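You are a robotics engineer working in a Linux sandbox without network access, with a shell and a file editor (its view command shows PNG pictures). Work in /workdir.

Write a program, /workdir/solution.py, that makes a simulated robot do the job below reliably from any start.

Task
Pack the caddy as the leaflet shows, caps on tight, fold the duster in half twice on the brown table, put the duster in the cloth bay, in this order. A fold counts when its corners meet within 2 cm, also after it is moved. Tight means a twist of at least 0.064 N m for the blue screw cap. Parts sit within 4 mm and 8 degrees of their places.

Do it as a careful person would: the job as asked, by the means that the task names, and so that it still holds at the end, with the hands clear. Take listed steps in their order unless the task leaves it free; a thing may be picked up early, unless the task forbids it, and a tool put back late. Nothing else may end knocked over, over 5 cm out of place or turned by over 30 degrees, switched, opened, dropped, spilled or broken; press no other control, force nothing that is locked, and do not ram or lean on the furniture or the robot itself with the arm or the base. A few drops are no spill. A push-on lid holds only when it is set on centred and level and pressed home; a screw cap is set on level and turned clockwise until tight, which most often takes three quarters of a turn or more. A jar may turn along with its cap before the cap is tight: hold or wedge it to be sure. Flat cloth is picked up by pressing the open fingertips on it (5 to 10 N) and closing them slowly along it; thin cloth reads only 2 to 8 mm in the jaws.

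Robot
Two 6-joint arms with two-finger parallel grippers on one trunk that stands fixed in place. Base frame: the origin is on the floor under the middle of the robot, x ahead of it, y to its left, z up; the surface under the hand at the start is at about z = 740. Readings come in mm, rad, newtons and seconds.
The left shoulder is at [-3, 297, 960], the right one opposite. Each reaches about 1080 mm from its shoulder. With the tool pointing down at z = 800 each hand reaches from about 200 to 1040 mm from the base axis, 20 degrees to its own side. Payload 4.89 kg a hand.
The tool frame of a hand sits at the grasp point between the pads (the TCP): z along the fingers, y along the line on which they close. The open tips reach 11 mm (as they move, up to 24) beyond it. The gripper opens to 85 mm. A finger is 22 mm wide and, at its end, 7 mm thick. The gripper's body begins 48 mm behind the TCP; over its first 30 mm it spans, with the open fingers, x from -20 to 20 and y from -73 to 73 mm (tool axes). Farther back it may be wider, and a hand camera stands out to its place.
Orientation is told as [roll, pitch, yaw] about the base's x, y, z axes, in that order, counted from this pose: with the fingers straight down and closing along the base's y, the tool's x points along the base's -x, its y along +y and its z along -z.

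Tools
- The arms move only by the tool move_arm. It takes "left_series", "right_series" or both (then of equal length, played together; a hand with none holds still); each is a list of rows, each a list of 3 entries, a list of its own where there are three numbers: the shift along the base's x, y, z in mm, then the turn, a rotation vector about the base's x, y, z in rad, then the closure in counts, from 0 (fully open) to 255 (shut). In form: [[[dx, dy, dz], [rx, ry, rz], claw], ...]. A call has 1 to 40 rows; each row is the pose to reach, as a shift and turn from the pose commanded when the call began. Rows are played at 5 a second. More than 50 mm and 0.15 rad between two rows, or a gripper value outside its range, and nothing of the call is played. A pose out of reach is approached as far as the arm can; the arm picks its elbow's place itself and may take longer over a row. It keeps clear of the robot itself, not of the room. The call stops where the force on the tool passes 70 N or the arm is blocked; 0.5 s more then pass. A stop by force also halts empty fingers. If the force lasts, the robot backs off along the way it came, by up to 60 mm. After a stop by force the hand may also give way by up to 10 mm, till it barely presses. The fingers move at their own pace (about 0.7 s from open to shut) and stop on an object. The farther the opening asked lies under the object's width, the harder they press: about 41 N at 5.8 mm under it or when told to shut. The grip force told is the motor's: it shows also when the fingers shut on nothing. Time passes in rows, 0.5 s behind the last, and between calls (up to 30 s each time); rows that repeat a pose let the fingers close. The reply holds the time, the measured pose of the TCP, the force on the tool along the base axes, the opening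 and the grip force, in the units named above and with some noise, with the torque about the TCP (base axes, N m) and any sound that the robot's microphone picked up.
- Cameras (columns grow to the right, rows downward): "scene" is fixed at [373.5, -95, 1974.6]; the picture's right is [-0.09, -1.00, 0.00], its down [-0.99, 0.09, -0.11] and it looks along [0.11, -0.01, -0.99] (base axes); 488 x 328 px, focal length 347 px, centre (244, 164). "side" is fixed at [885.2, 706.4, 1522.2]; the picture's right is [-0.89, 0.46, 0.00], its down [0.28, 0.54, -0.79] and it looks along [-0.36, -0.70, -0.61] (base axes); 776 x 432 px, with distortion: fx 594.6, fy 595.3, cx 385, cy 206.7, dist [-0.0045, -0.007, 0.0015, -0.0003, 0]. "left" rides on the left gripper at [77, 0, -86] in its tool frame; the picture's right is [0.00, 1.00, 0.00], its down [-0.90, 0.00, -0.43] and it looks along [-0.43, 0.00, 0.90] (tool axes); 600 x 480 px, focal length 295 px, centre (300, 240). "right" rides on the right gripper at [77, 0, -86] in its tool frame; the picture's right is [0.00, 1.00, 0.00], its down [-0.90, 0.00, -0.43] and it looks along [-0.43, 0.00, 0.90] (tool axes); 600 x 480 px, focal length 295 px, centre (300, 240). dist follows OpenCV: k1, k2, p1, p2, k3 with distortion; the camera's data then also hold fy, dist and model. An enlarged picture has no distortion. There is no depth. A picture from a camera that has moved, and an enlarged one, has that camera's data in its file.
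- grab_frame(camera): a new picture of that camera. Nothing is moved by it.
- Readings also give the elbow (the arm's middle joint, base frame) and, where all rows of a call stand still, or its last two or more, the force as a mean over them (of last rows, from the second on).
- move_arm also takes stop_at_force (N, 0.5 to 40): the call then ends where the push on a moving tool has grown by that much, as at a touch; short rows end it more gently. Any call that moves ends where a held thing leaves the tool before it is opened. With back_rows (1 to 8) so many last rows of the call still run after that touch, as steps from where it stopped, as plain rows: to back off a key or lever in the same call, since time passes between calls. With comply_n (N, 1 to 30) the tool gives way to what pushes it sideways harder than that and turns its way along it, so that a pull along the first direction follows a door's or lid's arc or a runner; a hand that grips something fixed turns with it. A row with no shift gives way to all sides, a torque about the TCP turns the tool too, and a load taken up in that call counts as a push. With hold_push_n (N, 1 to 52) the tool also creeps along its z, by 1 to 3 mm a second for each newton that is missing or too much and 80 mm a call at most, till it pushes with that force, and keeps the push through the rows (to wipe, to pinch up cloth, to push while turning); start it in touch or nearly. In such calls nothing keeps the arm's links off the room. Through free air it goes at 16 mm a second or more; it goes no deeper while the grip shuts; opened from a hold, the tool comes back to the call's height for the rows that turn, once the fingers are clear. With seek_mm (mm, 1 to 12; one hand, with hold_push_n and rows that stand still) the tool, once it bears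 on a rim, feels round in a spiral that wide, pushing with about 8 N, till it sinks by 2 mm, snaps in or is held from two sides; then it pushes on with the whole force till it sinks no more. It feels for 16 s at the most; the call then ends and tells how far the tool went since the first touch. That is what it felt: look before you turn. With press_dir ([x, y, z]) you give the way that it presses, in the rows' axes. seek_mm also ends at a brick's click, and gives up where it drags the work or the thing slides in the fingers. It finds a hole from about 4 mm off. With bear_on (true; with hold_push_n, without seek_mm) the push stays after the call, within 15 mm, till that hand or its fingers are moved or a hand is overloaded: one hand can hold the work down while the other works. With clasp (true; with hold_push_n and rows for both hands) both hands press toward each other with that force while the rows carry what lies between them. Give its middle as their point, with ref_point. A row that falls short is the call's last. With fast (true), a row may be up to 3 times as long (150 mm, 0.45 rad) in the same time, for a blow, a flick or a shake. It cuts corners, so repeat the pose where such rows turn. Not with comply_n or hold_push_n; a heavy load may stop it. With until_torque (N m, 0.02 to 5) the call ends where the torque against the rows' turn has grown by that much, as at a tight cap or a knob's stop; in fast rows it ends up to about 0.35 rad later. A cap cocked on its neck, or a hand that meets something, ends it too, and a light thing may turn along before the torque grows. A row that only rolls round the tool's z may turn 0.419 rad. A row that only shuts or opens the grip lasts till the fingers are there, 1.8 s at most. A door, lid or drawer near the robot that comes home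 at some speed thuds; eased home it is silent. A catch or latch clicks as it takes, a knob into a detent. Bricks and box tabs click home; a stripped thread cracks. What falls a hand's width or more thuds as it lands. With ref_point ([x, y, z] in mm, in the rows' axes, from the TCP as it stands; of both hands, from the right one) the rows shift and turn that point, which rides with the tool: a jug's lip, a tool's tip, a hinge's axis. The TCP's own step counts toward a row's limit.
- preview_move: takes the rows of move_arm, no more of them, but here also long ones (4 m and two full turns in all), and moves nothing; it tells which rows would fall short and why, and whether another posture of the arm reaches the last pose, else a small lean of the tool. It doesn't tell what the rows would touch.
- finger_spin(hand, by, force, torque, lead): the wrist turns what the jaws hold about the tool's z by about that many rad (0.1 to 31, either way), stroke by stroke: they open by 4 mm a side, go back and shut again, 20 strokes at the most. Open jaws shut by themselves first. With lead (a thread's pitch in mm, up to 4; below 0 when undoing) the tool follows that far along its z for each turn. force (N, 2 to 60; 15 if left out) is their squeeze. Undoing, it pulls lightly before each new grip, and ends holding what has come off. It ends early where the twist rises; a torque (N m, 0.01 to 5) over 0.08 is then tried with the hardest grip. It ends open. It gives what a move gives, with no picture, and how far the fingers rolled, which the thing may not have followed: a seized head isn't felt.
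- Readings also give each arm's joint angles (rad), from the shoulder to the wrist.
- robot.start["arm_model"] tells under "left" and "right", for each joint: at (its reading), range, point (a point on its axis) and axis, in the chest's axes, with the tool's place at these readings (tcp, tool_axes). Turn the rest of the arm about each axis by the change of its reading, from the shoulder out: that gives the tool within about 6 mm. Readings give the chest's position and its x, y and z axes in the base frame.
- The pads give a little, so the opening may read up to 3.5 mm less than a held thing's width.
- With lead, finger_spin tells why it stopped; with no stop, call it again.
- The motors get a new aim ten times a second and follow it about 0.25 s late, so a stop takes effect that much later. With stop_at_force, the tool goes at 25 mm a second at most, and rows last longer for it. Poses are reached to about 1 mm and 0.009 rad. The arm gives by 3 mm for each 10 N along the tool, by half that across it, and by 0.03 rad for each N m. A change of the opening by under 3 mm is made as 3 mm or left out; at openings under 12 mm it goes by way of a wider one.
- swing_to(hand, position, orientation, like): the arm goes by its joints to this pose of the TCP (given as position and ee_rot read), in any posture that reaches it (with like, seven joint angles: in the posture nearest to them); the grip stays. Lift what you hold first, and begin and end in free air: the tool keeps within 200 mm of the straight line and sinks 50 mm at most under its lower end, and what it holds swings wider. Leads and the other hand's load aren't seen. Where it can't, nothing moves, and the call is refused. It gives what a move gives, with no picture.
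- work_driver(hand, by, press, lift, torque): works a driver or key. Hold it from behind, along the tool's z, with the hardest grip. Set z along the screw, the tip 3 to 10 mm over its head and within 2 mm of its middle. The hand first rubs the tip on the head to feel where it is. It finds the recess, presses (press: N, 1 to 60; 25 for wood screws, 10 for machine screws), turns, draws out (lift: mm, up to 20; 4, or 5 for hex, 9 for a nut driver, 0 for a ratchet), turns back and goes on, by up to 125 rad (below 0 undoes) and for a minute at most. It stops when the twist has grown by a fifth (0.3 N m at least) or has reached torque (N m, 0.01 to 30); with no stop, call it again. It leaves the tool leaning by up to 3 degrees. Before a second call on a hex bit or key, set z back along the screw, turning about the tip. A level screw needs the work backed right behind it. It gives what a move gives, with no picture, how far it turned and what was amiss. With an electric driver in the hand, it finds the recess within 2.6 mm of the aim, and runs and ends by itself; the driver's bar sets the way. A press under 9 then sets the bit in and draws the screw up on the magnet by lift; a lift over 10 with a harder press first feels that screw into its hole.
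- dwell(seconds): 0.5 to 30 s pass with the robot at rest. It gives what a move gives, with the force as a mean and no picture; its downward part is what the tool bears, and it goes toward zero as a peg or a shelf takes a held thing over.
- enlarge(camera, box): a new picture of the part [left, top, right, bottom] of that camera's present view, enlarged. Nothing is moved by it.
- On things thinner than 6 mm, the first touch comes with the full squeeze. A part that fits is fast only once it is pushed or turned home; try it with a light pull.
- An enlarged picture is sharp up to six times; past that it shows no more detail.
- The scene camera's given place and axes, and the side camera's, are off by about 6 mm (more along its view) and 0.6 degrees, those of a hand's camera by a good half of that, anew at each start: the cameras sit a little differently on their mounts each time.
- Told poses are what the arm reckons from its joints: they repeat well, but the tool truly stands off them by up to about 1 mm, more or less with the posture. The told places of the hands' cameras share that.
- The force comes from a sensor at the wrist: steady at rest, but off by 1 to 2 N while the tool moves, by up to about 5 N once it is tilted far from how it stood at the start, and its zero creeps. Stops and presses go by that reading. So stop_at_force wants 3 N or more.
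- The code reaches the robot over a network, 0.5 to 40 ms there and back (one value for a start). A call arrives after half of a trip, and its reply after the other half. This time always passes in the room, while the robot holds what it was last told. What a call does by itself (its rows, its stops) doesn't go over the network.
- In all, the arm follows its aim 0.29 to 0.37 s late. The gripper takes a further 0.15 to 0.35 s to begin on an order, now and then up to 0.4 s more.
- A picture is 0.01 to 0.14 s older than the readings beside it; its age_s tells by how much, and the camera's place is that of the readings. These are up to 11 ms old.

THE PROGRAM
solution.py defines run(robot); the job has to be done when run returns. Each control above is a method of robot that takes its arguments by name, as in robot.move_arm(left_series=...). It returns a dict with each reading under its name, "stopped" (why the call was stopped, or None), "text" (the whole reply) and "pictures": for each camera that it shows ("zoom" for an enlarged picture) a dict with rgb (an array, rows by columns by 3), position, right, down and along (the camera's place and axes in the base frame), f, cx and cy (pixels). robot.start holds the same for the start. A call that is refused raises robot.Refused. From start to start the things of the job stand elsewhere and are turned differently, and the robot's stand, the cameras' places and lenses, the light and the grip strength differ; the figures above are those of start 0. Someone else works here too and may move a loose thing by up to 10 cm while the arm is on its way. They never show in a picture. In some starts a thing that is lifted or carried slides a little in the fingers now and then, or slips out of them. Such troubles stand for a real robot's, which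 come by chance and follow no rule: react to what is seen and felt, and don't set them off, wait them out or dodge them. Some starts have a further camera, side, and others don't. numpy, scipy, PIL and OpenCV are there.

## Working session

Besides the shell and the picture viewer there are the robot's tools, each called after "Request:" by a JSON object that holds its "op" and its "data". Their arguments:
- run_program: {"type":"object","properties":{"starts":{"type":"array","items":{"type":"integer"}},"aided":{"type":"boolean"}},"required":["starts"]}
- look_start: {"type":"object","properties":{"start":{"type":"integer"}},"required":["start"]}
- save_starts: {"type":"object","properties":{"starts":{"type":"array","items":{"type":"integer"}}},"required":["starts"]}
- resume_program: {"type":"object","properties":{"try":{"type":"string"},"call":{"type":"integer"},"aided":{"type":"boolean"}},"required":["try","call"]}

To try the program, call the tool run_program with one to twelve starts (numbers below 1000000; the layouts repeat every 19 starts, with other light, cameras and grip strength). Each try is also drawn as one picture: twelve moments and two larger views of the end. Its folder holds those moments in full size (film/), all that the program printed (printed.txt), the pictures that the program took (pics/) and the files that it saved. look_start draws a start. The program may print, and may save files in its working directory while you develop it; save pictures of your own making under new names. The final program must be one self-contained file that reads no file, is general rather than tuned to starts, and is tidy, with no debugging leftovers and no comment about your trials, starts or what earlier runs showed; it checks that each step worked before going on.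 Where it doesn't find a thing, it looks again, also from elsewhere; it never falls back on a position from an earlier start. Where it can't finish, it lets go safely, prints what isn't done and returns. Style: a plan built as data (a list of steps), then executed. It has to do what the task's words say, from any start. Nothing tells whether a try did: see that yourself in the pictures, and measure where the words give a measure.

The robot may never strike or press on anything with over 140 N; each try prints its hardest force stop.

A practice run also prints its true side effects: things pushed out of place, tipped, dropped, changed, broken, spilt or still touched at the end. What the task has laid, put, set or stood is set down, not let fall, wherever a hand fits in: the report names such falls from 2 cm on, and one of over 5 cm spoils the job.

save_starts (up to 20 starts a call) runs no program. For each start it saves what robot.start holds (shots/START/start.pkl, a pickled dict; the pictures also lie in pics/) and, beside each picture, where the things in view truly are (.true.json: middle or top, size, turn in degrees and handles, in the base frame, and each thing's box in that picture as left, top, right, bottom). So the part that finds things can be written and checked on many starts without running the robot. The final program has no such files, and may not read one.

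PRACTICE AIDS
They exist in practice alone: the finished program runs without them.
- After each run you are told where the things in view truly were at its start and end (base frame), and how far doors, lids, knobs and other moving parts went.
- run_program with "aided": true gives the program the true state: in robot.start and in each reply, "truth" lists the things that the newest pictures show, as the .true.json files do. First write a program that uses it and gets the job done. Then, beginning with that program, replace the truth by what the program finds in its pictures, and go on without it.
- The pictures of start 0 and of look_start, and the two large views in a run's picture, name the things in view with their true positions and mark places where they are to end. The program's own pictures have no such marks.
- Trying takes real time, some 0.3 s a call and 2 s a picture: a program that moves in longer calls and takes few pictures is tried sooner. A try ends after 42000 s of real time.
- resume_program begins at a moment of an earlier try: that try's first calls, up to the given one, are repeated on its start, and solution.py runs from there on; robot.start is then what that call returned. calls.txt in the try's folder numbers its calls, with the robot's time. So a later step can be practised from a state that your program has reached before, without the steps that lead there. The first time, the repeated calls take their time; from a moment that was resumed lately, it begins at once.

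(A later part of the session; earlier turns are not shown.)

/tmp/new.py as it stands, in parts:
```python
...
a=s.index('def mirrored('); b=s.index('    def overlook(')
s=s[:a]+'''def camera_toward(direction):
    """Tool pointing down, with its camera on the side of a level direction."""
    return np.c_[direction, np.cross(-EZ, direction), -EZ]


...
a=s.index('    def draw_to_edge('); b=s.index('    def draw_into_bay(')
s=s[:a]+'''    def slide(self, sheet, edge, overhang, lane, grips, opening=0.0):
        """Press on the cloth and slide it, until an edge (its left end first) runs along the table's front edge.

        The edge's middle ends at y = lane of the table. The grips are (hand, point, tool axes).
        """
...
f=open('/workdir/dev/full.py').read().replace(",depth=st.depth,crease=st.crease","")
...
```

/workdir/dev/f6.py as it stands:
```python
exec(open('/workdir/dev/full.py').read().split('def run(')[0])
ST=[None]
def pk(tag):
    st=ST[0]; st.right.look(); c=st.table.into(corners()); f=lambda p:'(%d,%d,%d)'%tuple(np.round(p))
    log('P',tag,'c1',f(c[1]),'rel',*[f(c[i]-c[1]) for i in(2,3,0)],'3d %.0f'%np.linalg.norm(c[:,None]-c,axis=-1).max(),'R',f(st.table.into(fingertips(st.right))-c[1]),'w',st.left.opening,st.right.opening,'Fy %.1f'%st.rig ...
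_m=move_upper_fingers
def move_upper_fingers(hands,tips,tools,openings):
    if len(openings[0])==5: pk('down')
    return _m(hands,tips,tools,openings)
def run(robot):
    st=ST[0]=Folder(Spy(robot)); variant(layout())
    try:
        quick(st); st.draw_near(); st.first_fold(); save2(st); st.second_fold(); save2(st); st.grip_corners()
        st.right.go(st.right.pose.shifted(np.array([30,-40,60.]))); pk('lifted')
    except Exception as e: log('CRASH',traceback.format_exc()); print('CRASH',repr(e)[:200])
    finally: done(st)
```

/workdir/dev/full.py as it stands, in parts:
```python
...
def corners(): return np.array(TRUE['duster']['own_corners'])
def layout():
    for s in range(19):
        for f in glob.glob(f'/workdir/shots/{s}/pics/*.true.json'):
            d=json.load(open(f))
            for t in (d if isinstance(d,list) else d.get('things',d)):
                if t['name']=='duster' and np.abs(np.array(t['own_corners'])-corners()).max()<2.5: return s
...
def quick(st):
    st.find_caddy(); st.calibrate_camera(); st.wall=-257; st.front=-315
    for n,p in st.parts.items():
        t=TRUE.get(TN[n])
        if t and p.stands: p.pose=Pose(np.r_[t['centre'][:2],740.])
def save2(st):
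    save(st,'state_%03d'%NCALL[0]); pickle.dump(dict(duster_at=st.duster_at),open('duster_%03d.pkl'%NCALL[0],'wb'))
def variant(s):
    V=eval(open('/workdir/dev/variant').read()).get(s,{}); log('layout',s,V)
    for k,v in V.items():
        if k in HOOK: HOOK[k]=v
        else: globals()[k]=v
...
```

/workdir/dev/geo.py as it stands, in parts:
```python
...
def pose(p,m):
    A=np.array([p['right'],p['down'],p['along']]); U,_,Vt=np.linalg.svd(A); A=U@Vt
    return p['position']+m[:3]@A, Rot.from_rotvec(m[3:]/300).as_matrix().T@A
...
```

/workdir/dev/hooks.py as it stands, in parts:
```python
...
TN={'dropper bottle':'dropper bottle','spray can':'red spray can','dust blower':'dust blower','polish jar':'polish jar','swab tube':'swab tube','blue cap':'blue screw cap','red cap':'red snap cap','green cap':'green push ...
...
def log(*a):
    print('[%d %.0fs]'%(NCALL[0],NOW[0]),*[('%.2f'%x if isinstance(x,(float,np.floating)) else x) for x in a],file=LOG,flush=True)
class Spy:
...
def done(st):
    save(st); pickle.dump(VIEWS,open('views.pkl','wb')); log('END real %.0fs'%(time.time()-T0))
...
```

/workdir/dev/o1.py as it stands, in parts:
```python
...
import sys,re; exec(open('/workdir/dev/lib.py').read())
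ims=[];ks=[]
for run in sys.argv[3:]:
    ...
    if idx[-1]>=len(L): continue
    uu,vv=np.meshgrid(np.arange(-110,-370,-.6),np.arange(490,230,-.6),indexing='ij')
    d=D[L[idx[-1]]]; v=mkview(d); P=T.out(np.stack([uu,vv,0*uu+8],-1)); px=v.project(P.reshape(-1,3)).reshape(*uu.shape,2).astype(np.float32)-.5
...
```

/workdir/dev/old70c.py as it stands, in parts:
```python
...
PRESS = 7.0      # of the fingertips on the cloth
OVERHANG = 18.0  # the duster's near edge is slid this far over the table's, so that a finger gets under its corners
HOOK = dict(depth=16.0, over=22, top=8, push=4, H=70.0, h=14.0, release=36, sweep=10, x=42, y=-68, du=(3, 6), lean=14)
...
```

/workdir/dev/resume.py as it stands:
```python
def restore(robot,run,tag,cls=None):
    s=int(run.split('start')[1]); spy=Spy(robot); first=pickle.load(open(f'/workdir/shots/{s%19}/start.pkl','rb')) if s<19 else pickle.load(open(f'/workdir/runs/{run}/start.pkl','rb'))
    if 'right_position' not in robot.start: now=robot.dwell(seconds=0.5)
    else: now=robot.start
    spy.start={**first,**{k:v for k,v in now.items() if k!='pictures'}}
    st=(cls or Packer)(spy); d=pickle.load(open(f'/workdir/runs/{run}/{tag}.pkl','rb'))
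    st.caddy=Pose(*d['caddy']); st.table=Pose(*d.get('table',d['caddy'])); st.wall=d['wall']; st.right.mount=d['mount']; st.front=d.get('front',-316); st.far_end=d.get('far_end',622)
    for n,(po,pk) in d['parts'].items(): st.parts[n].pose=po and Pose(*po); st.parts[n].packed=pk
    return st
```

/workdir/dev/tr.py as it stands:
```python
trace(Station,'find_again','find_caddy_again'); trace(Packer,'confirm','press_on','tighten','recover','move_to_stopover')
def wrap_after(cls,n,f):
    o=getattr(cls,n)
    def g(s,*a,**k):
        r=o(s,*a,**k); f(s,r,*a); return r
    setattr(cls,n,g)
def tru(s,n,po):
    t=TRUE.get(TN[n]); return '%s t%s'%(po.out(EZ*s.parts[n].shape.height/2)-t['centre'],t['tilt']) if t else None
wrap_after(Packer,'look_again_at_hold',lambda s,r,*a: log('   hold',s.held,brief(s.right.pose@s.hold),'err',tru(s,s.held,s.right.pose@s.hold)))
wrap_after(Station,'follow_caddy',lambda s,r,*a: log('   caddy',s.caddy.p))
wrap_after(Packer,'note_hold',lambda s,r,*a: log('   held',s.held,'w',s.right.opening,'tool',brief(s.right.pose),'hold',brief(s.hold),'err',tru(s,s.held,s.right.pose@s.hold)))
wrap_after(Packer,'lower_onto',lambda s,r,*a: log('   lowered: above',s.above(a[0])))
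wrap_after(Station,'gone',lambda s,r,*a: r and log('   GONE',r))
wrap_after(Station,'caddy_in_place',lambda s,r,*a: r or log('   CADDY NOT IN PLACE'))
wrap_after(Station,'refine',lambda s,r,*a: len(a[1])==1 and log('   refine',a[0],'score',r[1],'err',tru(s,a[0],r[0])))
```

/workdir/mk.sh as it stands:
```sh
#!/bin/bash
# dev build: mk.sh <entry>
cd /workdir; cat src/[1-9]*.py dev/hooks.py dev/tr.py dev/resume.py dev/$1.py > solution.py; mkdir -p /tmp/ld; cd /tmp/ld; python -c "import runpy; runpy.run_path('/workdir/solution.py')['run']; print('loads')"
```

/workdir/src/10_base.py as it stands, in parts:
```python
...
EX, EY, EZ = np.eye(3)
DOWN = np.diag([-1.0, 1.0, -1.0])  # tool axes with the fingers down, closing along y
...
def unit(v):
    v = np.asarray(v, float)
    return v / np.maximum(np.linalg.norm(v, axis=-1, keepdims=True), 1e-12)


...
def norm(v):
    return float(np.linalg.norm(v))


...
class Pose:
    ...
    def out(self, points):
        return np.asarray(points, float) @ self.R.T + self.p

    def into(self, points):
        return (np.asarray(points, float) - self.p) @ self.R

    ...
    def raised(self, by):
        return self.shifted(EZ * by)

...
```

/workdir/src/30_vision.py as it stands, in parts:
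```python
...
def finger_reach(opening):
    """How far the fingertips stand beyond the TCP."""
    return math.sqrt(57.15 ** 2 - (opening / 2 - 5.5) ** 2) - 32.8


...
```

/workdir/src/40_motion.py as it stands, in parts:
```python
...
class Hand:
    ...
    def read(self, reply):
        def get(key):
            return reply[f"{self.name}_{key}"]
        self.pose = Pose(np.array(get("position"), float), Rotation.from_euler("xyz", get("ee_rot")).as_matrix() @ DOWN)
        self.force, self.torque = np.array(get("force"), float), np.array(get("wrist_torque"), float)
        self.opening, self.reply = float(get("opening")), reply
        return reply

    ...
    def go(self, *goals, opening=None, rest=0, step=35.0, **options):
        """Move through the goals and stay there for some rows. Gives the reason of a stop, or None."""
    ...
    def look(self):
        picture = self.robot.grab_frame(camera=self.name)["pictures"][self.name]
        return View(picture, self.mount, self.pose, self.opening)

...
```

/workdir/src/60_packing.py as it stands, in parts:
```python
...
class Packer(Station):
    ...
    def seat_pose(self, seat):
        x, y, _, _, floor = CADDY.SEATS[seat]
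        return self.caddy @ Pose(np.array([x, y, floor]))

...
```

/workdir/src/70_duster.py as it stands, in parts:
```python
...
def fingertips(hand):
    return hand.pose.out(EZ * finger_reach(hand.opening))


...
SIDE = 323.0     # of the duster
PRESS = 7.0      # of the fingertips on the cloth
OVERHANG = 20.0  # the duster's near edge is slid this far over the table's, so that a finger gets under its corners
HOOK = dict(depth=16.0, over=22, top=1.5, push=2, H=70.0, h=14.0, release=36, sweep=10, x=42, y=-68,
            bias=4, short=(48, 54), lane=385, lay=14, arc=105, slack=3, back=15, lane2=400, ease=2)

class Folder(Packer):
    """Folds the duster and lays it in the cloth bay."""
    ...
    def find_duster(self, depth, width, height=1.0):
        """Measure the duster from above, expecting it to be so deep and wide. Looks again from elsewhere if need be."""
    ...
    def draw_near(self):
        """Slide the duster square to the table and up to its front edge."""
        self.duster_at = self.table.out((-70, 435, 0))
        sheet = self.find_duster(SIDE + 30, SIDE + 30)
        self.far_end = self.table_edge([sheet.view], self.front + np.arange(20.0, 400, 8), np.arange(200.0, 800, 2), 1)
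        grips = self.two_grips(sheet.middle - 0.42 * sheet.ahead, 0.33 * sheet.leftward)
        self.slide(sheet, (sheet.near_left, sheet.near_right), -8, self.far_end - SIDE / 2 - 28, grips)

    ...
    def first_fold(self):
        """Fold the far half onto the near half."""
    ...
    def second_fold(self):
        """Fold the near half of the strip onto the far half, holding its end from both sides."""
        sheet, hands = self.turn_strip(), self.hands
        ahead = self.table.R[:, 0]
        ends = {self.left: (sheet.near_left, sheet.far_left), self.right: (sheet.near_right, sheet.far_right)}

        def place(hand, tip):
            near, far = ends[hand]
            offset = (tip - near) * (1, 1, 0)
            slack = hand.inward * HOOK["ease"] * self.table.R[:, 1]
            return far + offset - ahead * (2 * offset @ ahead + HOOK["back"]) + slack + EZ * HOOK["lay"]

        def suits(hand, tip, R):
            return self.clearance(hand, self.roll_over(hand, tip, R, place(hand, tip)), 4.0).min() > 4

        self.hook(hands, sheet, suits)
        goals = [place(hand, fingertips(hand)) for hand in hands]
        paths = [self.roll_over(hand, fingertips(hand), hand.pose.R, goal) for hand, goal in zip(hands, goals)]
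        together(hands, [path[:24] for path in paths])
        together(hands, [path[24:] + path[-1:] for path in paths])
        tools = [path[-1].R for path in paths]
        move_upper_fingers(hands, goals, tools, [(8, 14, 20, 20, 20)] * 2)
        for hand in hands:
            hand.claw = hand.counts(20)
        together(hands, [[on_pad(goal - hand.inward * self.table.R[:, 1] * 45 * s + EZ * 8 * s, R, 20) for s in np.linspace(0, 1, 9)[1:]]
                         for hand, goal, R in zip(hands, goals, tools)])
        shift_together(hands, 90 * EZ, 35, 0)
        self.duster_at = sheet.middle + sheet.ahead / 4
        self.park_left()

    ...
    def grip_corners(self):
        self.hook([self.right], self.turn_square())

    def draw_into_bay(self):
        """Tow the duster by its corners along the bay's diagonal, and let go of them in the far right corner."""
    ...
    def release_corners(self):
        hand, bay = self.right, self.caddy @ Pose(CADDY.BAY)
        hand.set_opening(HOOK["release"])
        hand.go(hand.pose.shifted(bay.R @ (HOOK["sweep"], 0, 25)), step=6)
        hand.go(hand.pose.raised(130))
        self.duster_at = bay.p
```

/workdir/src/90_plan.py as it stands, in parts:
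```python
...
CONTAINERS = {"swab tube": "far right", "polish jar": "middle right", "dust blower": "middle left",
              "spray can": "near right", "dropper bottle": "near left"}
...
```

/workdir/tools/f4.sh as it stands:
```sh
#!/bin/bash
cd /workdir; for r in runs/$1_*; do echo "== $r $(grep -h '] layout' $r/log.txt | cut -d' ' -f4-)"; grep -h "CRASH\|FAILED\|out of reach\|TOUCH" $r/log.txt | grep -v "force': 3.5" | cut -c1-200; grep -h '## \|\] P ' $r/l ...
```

```bash
cd /workdir; tools/f4.sh 046 2; sed -i 's/np.arange(-110,-370,-.6),np.arange(490,230,-.6)/np.arange(U0,U0-260,-.6),np.arange(520,260,-.6)/; s/(490-q/(520-q/; s/(-110-q/(U0-q/; s/^ims=\[\];ks=\[\]/ims=[];ks=[];U0=int(__import__("os").environ.get("U0",-110))/' dev/o1.py; U0=30 python dev/o1.py 3,4 4 runs/046_start*
```

```text
== runs/046_start0 0 {'back': 12, 'arc': 105}
3d 462 c1 [-309,281,1] rel [[323,-5,0],[321,319,0],[-2,323,1]] top 742
3d 323 c1 [-304,279,1] rel [[0,0,11],[3,317,13],[-4,323,1]] top 756
3d 322 c1 [-16,316,1] rel [[0,0,11],[-318,-1,13],[-321,-10,-13]] top 756
down c1 (-19,316,1) rel (1,-2,5) (-8,12,27) (-3,10,32) 3d 34 R (-16,28,12) w 3.10 2.40 Fy 1.1
3d 13 c1 [-19,316,1] rel [[1,-2,2],[5,10,3],[5,0,2]] top 765
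3d 12 c1 [-333,328,-5] rel [[-2,-1,2],[8,-6,7],[0,-5,4]] top 764
lifted c1 (-301,289,76) rel (-2,-2,3) (10,-7,6) (-1,-6,9) 3d 14 R (2,18,-13) w 84.80 4.30 Fy -0.4
== runs/046_start1 1 {'back': 12, 'arc': 135}
3d 461 c1 [-305,279,2] rel [[323,-4,0],[321,319,0],[-2,323,1]] top 743
3d 326 c1 [-299,280,2] rel [[1,-3,11],[-2,313,14],[-5,323,1]] top 756
3d 327 c1 [-15,324,2] rel [[3,2,11],[-313,-12,15],[-323,-17,-5]] top 756
down c1 (-36,323,2) rel (2,0,1) (8,13,29) (14,14,36) 3d 41 R (10,29,13) w 3.30 2.20 Fy 7.3
3d 45 c1 [-37,323,2] rel [[4,0,2],[36,8,4],[45,-1,0]] top 764
3d 47 c1 [-334,361,-3] rel [[-1,-2,3],[9,-38,3],[-2,-47,-3]] top 765
lifted c1 (-333,352,-5) rel (-1,-4,5) (36,-67,82) (27,-63,77) 3d 112 R (32,-55,68) w 84.70 2.20 Fy 0.4
== runs/046_start10 10 {'back': 20, 'arc': 120}
3d 461 c1 [-308,279,1] rel [[323,-6,0],[323,317,0],[0,323,1]] top 743
3d 324 c1 [-304,282,1] rel [[1,-1,11],[10,317,9],[3,323,1]] top 756
3d 324 c1 [-15,316,1] rel [[1,2,11],[-317,-3,7],[-322,-11,-4]] top 756
3d 324 c1 [-15,326,1] rel [[1,3,10],[-318,-14,7],[-322,-22,-5]] top 756
down c1 (-30,322,1) rel (1,1,7) (2,35,22) (4,34,27) 3d 44 R (-5,36,13) w 3.30 2.40 Fy 18.4
3d 35 c1 [-31,319,1] rel [[1,1,7],[16,30,8],[15,25,12]] top 771
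3d 37 c1 [-333,333,-1] rel [[0,-1,8],[31,-21,2],[24,-17,6]] top 771
lifted c1 (-299,295,74) rel (2,-3,5) (40,-18,5) (31,-13,11) 3d 44 R (1,6,-11) w 84.70 2.40 Fy -0.2
== runs/046_start12 12 {'back': 20, 'arc': 120, 'lay': 22}
3d 462 c1 [-307,278,1] rel [[324,-4,0],[321,319,0],[-2,323,1]] top 742
3d 323 c1 [-301,278,1] rel [[-2,2,12],[7,318,12],[-2,323,0]] top 756
3d 323 c1 [-14,315,1] rel [[-2,-1,12],[-319,0,13],[-323,-10,-3]] top 756
3d 323 c1 [-14,327,1] rel [[-2,-1,12],[-319,-11,14],[-322,-23,-3]] top 756
down c1 (-26,328,1) rel (-1,-2,7) (-3,19,31) (-1,10,39) 3d 40 R (-10,29,20) w 2.90 2.60 Fy 8.9
3d 26 c1 [-26,328,1] rel [[-1,-3,4],[17,16,0],[10,0,0]] top 770
3d 26 c1 [-335,337,-1] rel [[-3,1,3],[14,-19,1],[-1,-13,-1]] top 767
lifted c1 (-305,297,70) rel (-3,0,1) (17,-17,11) (0,-14,13) 3d 28 R (6,8,-7) w 84.80 3.50 Fy 1.3
== runs/046_start2 2 {'back': 20, 'arc': 80}
3d 462 c1 [-307,277,1] rel [[324,-4,0],[321,319,0],[-2,323,0]] top 742
3d 327 c1 [-303,277,1] rel [[2,-3,10],[1,315,9],[-1,324,1]] top 756
3d 327 c1 [-14,321,1] rel [[3,2,10],[-315,-12,11],[-323,-16,-3]] top 756
down c1 (-12,325,1) rel (0,1,9) (-23,15,32) (-16,19,37) 3d 45 R (-23,30,14) w 3.10 2.40 Fy 9.5
3d 17 c1 [-12,323,1] rel [[2,0,4],[15,9,0],[7,0,9]] top 766
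3d 19 c1 [-331,331,-3] rel [[0,-2,3],[7,-18,1],[-1,-12,5]] top 766
lifted c1 (-300,290,69) rel (1,-2,3) (15,-5,6) (-1,-12,20) 3d 23 R (3,6,-6) w 85.00 3.50 Fy 0.7
== runs/046_start3 3 {'back': 20, 'arc': 105}
3d 462 c1 [-308,278,2] rel [[324,-7,0],[324,317,0],[1,324,1]] top 742
3d 324 c1 [-302,279,2] rel [[-3,1,11],[8,318,13],[2,324,1]] top 756
3d 324 c1 [-14,322,2] rel [[-1,-3,11],[-318,-9,13],[-324,-16,-3]] top 756
down c1 (-21,318,2) rel (0,-4,3) (-16,10,29) (-8,11,34) 3d 37 R (-17,32,13) w 3.00 2.20 Fy 2.7
3d 10 c1 [-21,318,2] rel [[1,-4,2],[2,6,3],[1,0,3]] top 769
3d 11 c1 [-331,323,-1] rel [[-4,0,2],[6,-3,6],[-1,-1,5]] top 768
lifted c1 (-297,286,80) rel (-4,-1,3) (5,-3,4) (-2,-3,6) 3d 9 R (-1,22,-16) w 84.70 4.10 Fy 0.7
== runs/046_start4 4 {'back': 20, 'arc': 135}
[67 243s]     move_arm {'stop_at_force': 8} -> stopped in row 6 (right hand): TOUCH lies on the row's line, as far along as the tool got  [429.1 -73.3 769.5] F [ 1.6 -1.1 -0.9] Tz 0.25 w 50.00
3d 462 c1 [-306,278,1] rel [[324,-5,0],[322,319,0],[-1,323,1]] top 743
3d 324 c1 [-300,278,1] rel [[-2,3,16],[5,319,12],[-1,324,1]] top 757
3d 323 c1 [-13,317,1] rel [[-3,-2,16],[-318,-3,13],[-323,-10,-2]] top 757
3d 324 c1 [-12,322,1] rel [[-3,-2,16],[-319,-11,13],[-323,-18,-1]] top 757
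down c1 (-22,320,1) rel (-3,-5,8) (-11,13,26) (-6,9,32) 3d 34 R (-15,31,12) w 2.90 2.50 Fy -0.3
3d 12 c1 [-22,320,1] rel [[-2,-5,6],[0,7,5],[4,-1,4]] top 777
3d 16 c1 [-329,328,-1] rel [[-7,2,3],[5,4,5],[-3,-8,-1]] top 770
lifted c1 (-297,289,74) rel (-6,2,2) (5,-2,2) (-7,-1,1) 3d 12 R (-2,18,-11) w 85.30 8.30 Fy -1.4
== runs/046_start5 5 {'back': 28, 'arc': 120}
3d 462 c1 [-304,278,0] rel [[323,-3,0],[320,321,0],[-4,323,1]] top 743
3d 328 c1 [-298,279,0] rel [[0,-5,11],[-4,313,10],[-3,323,1]] top 756
3d 328 c1 [-14,320,0] rel [[5,1,11],[-312,-15,10],[-322,-14,-2]] top 756
down c1 (-16,320,0) rel (5,-1,3) (-26,6,28) (-18,10,32) 3d 40 R (-22,23,14) w 3.30 2.60 Fy 6.2
3d 13 c1 [-16,320,0] rel [[5,-1,3],[-6,3,4],[-5,5,9]] top 764
3d 14 c1 [-332,325,-1] rel [[-1,-6,2],[5,5,4],[6,4,8]] top 764
lifted c1 (-297,287,75) rel (-1,-4,7) (2,2,1) (3,0,3) 3d 9 R (-4,13,-13) w 85.10 4.00 Fy 0.1
```

View /workdir/view/b.png

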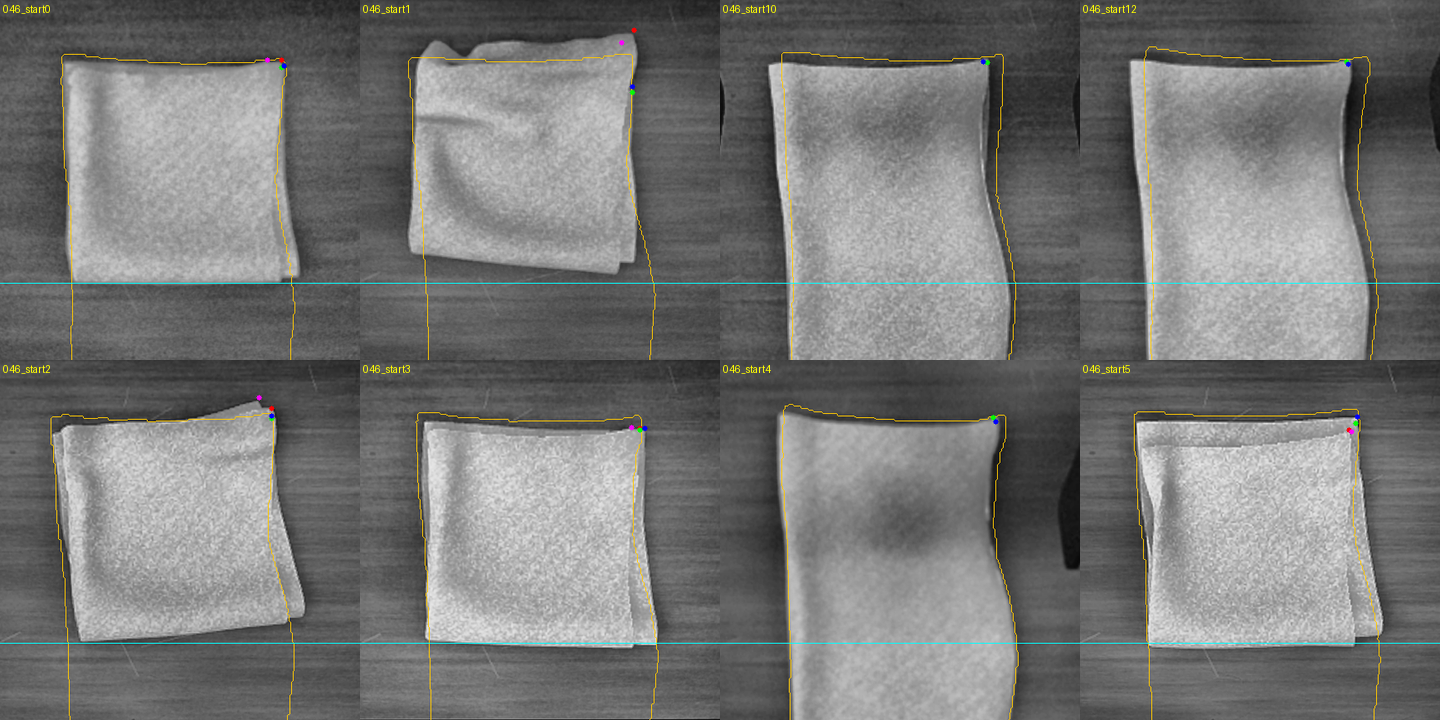

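```bash
cd /workdir; cat > /tmp/e.py <<'EOF'
s=open('/workdir/src/70_duster.py').read()
s=s.replace('''            slack = hand.inward * HOOK["ease"] * self.table.R[:, 1]
            return far + offset - ahead * (2 * offset @ ahead + HOOK["back"]) + slack + EZ * HOOK["lay"]''','''            return far + offset - ahead * (2 * offset @ ahead + HOOK["back"]) + EZ * HOOK["lay"]''')
s=s.replace('''        goals = [place(hand, fingertips(hand)) for hand in hands]
''','''        goals = [place(hand, fingertips(hand)) for hand in hands]
        goals[0] = goals[1] + unit(goals[0] - goals[1]) * (norm(fingertips(self.left) - fingertips(self.right)) - HOOK["ease"])
''')
s=s.replace("lay=14, arc=105, slack=3, back=15, lane2=400, ease=2","lay=13, arc=100, slack=3, back=21, lane2=400, ease=9").replace("OVERHANG = 20.0","OVERHANG = 18.0")
open('/workdir/src/70_duster.py','w').write(s)
s=open('/workdir/dev/f6.py').read()
s=s[:s.index('def run(')]+'''def clear(st):
    at=[st.table.into(TRUE[TN[n]]['centre']) for n in st.parts if TN[n] in TRUE]; h=st.right; R=st.table.R@DOWN
    for p in st.parts.values(): p.pose=None
    for u,v,z in sorted([a for a in at if a[1]>20],key=lambda a:a[0]):
        P=lambda u,z: Pose(st.table.out((u,v,z+finger_reach(16))),R)
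        if u>-110: v=max(v,215)
        h.go(P(u+42,170),opening=16,step=45); h.go(P(u+42,5),P(-325,5),P(-325,170),step=45)
    for n,seat in CONTAINERS.items(): st.parts[n].pose=st.seat_pose(seat)
    for n,o,z in(("green cap","swab tube",66.),("red cap","spray can",83.),("blue cap","dropper bottle",75.)): st.parts[n].pose=st.parts[o].pose.raised(z)
    st.parts['black brush'].pose=st.seat_pose('right socket'); st.parts['blue brush'].pose=st.seat_pose('left socket')
    for p in st.parts.values(): p.packed=True
def run(robot):
    st=ST[0]=Folder(Spy(robot)); variant(layout())
    try:
        quick(st); clear(st); st.draw_near(); st.first_fold(); save2(st); st.second_fold(); save2(st); st.grip_corners(); save2(st)
        st.draw_into_bay(); save2(st); pk('towed'); st.release_corners(); st.find_duster(SIDE/2,SIDE/2,10)
    except Exception as e: log('CRASH',traceback.format_exc()); print('CRASH',repr(e)[:200])
    finally: done(st)
'''
open('/workdir/dev/f6.py','w').write(s)
EOF
python /tmp/e.py; echo "{}" > dev/variant; ./mk.sh f6
```

```text
Traceback (most recent call last):
  File "<string>", line 1, in <module>
    import runpy; runpy.run_path('/workdir/solution.py')['run']; print('loads')
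                  ~~~~~~~~~~~~~~^^^^^^^^^^^^^^^^^^^^^^^^
  File "/workdir/solution.py", line 1977
    exec(open('/workdir/dev/full.py').read().split('def clear(st):
                                                   ^
SyntaxError: unterminated string literal (detected at line 1977)
```

```bash
cd /workdir; cat > dev/pk.py <<'EOF'
ST=[None]
def pk(tag):
    st=ST[0]; st.right.look(); c=st.table.into(corners()); f=lambda p:'(%d,%d,%d)'%tuple(np.round(p))
    log('P',tag,'c1',f(c[1]),'rel',*[f(c[i]-c[1]) for i in(2,3,0)],'3d %.0f'%np.linalg.norm(c[:,None]-c,axis=-1).max(),'R',f(st.table.into(fingertips(st.right))-c[1]),'w',st.left.opening,st.right.opening,'Fy %.1f'%st.right.force[1])
_m=move_upper_fingers
def move_upper_fingers(hands,tips,tools,openings):
    if len(openings[0])==5: pk('down')
    return _m(hands,tips,tools,openings)
EOF
python - <<'EOF'
s=open('/workdir/dev/f6.py').read()
s="exec(open('/workdir/dev/full.py').read().split('def '+'run(')[0]); exec(open('/workdir/dev/pk.py').read())\n"+s[s.index('def clear(st)'):]
open('/workdir/dev/f6.py','w').write(s)
EOF
./mk.sh f6
```

```text
loads
```

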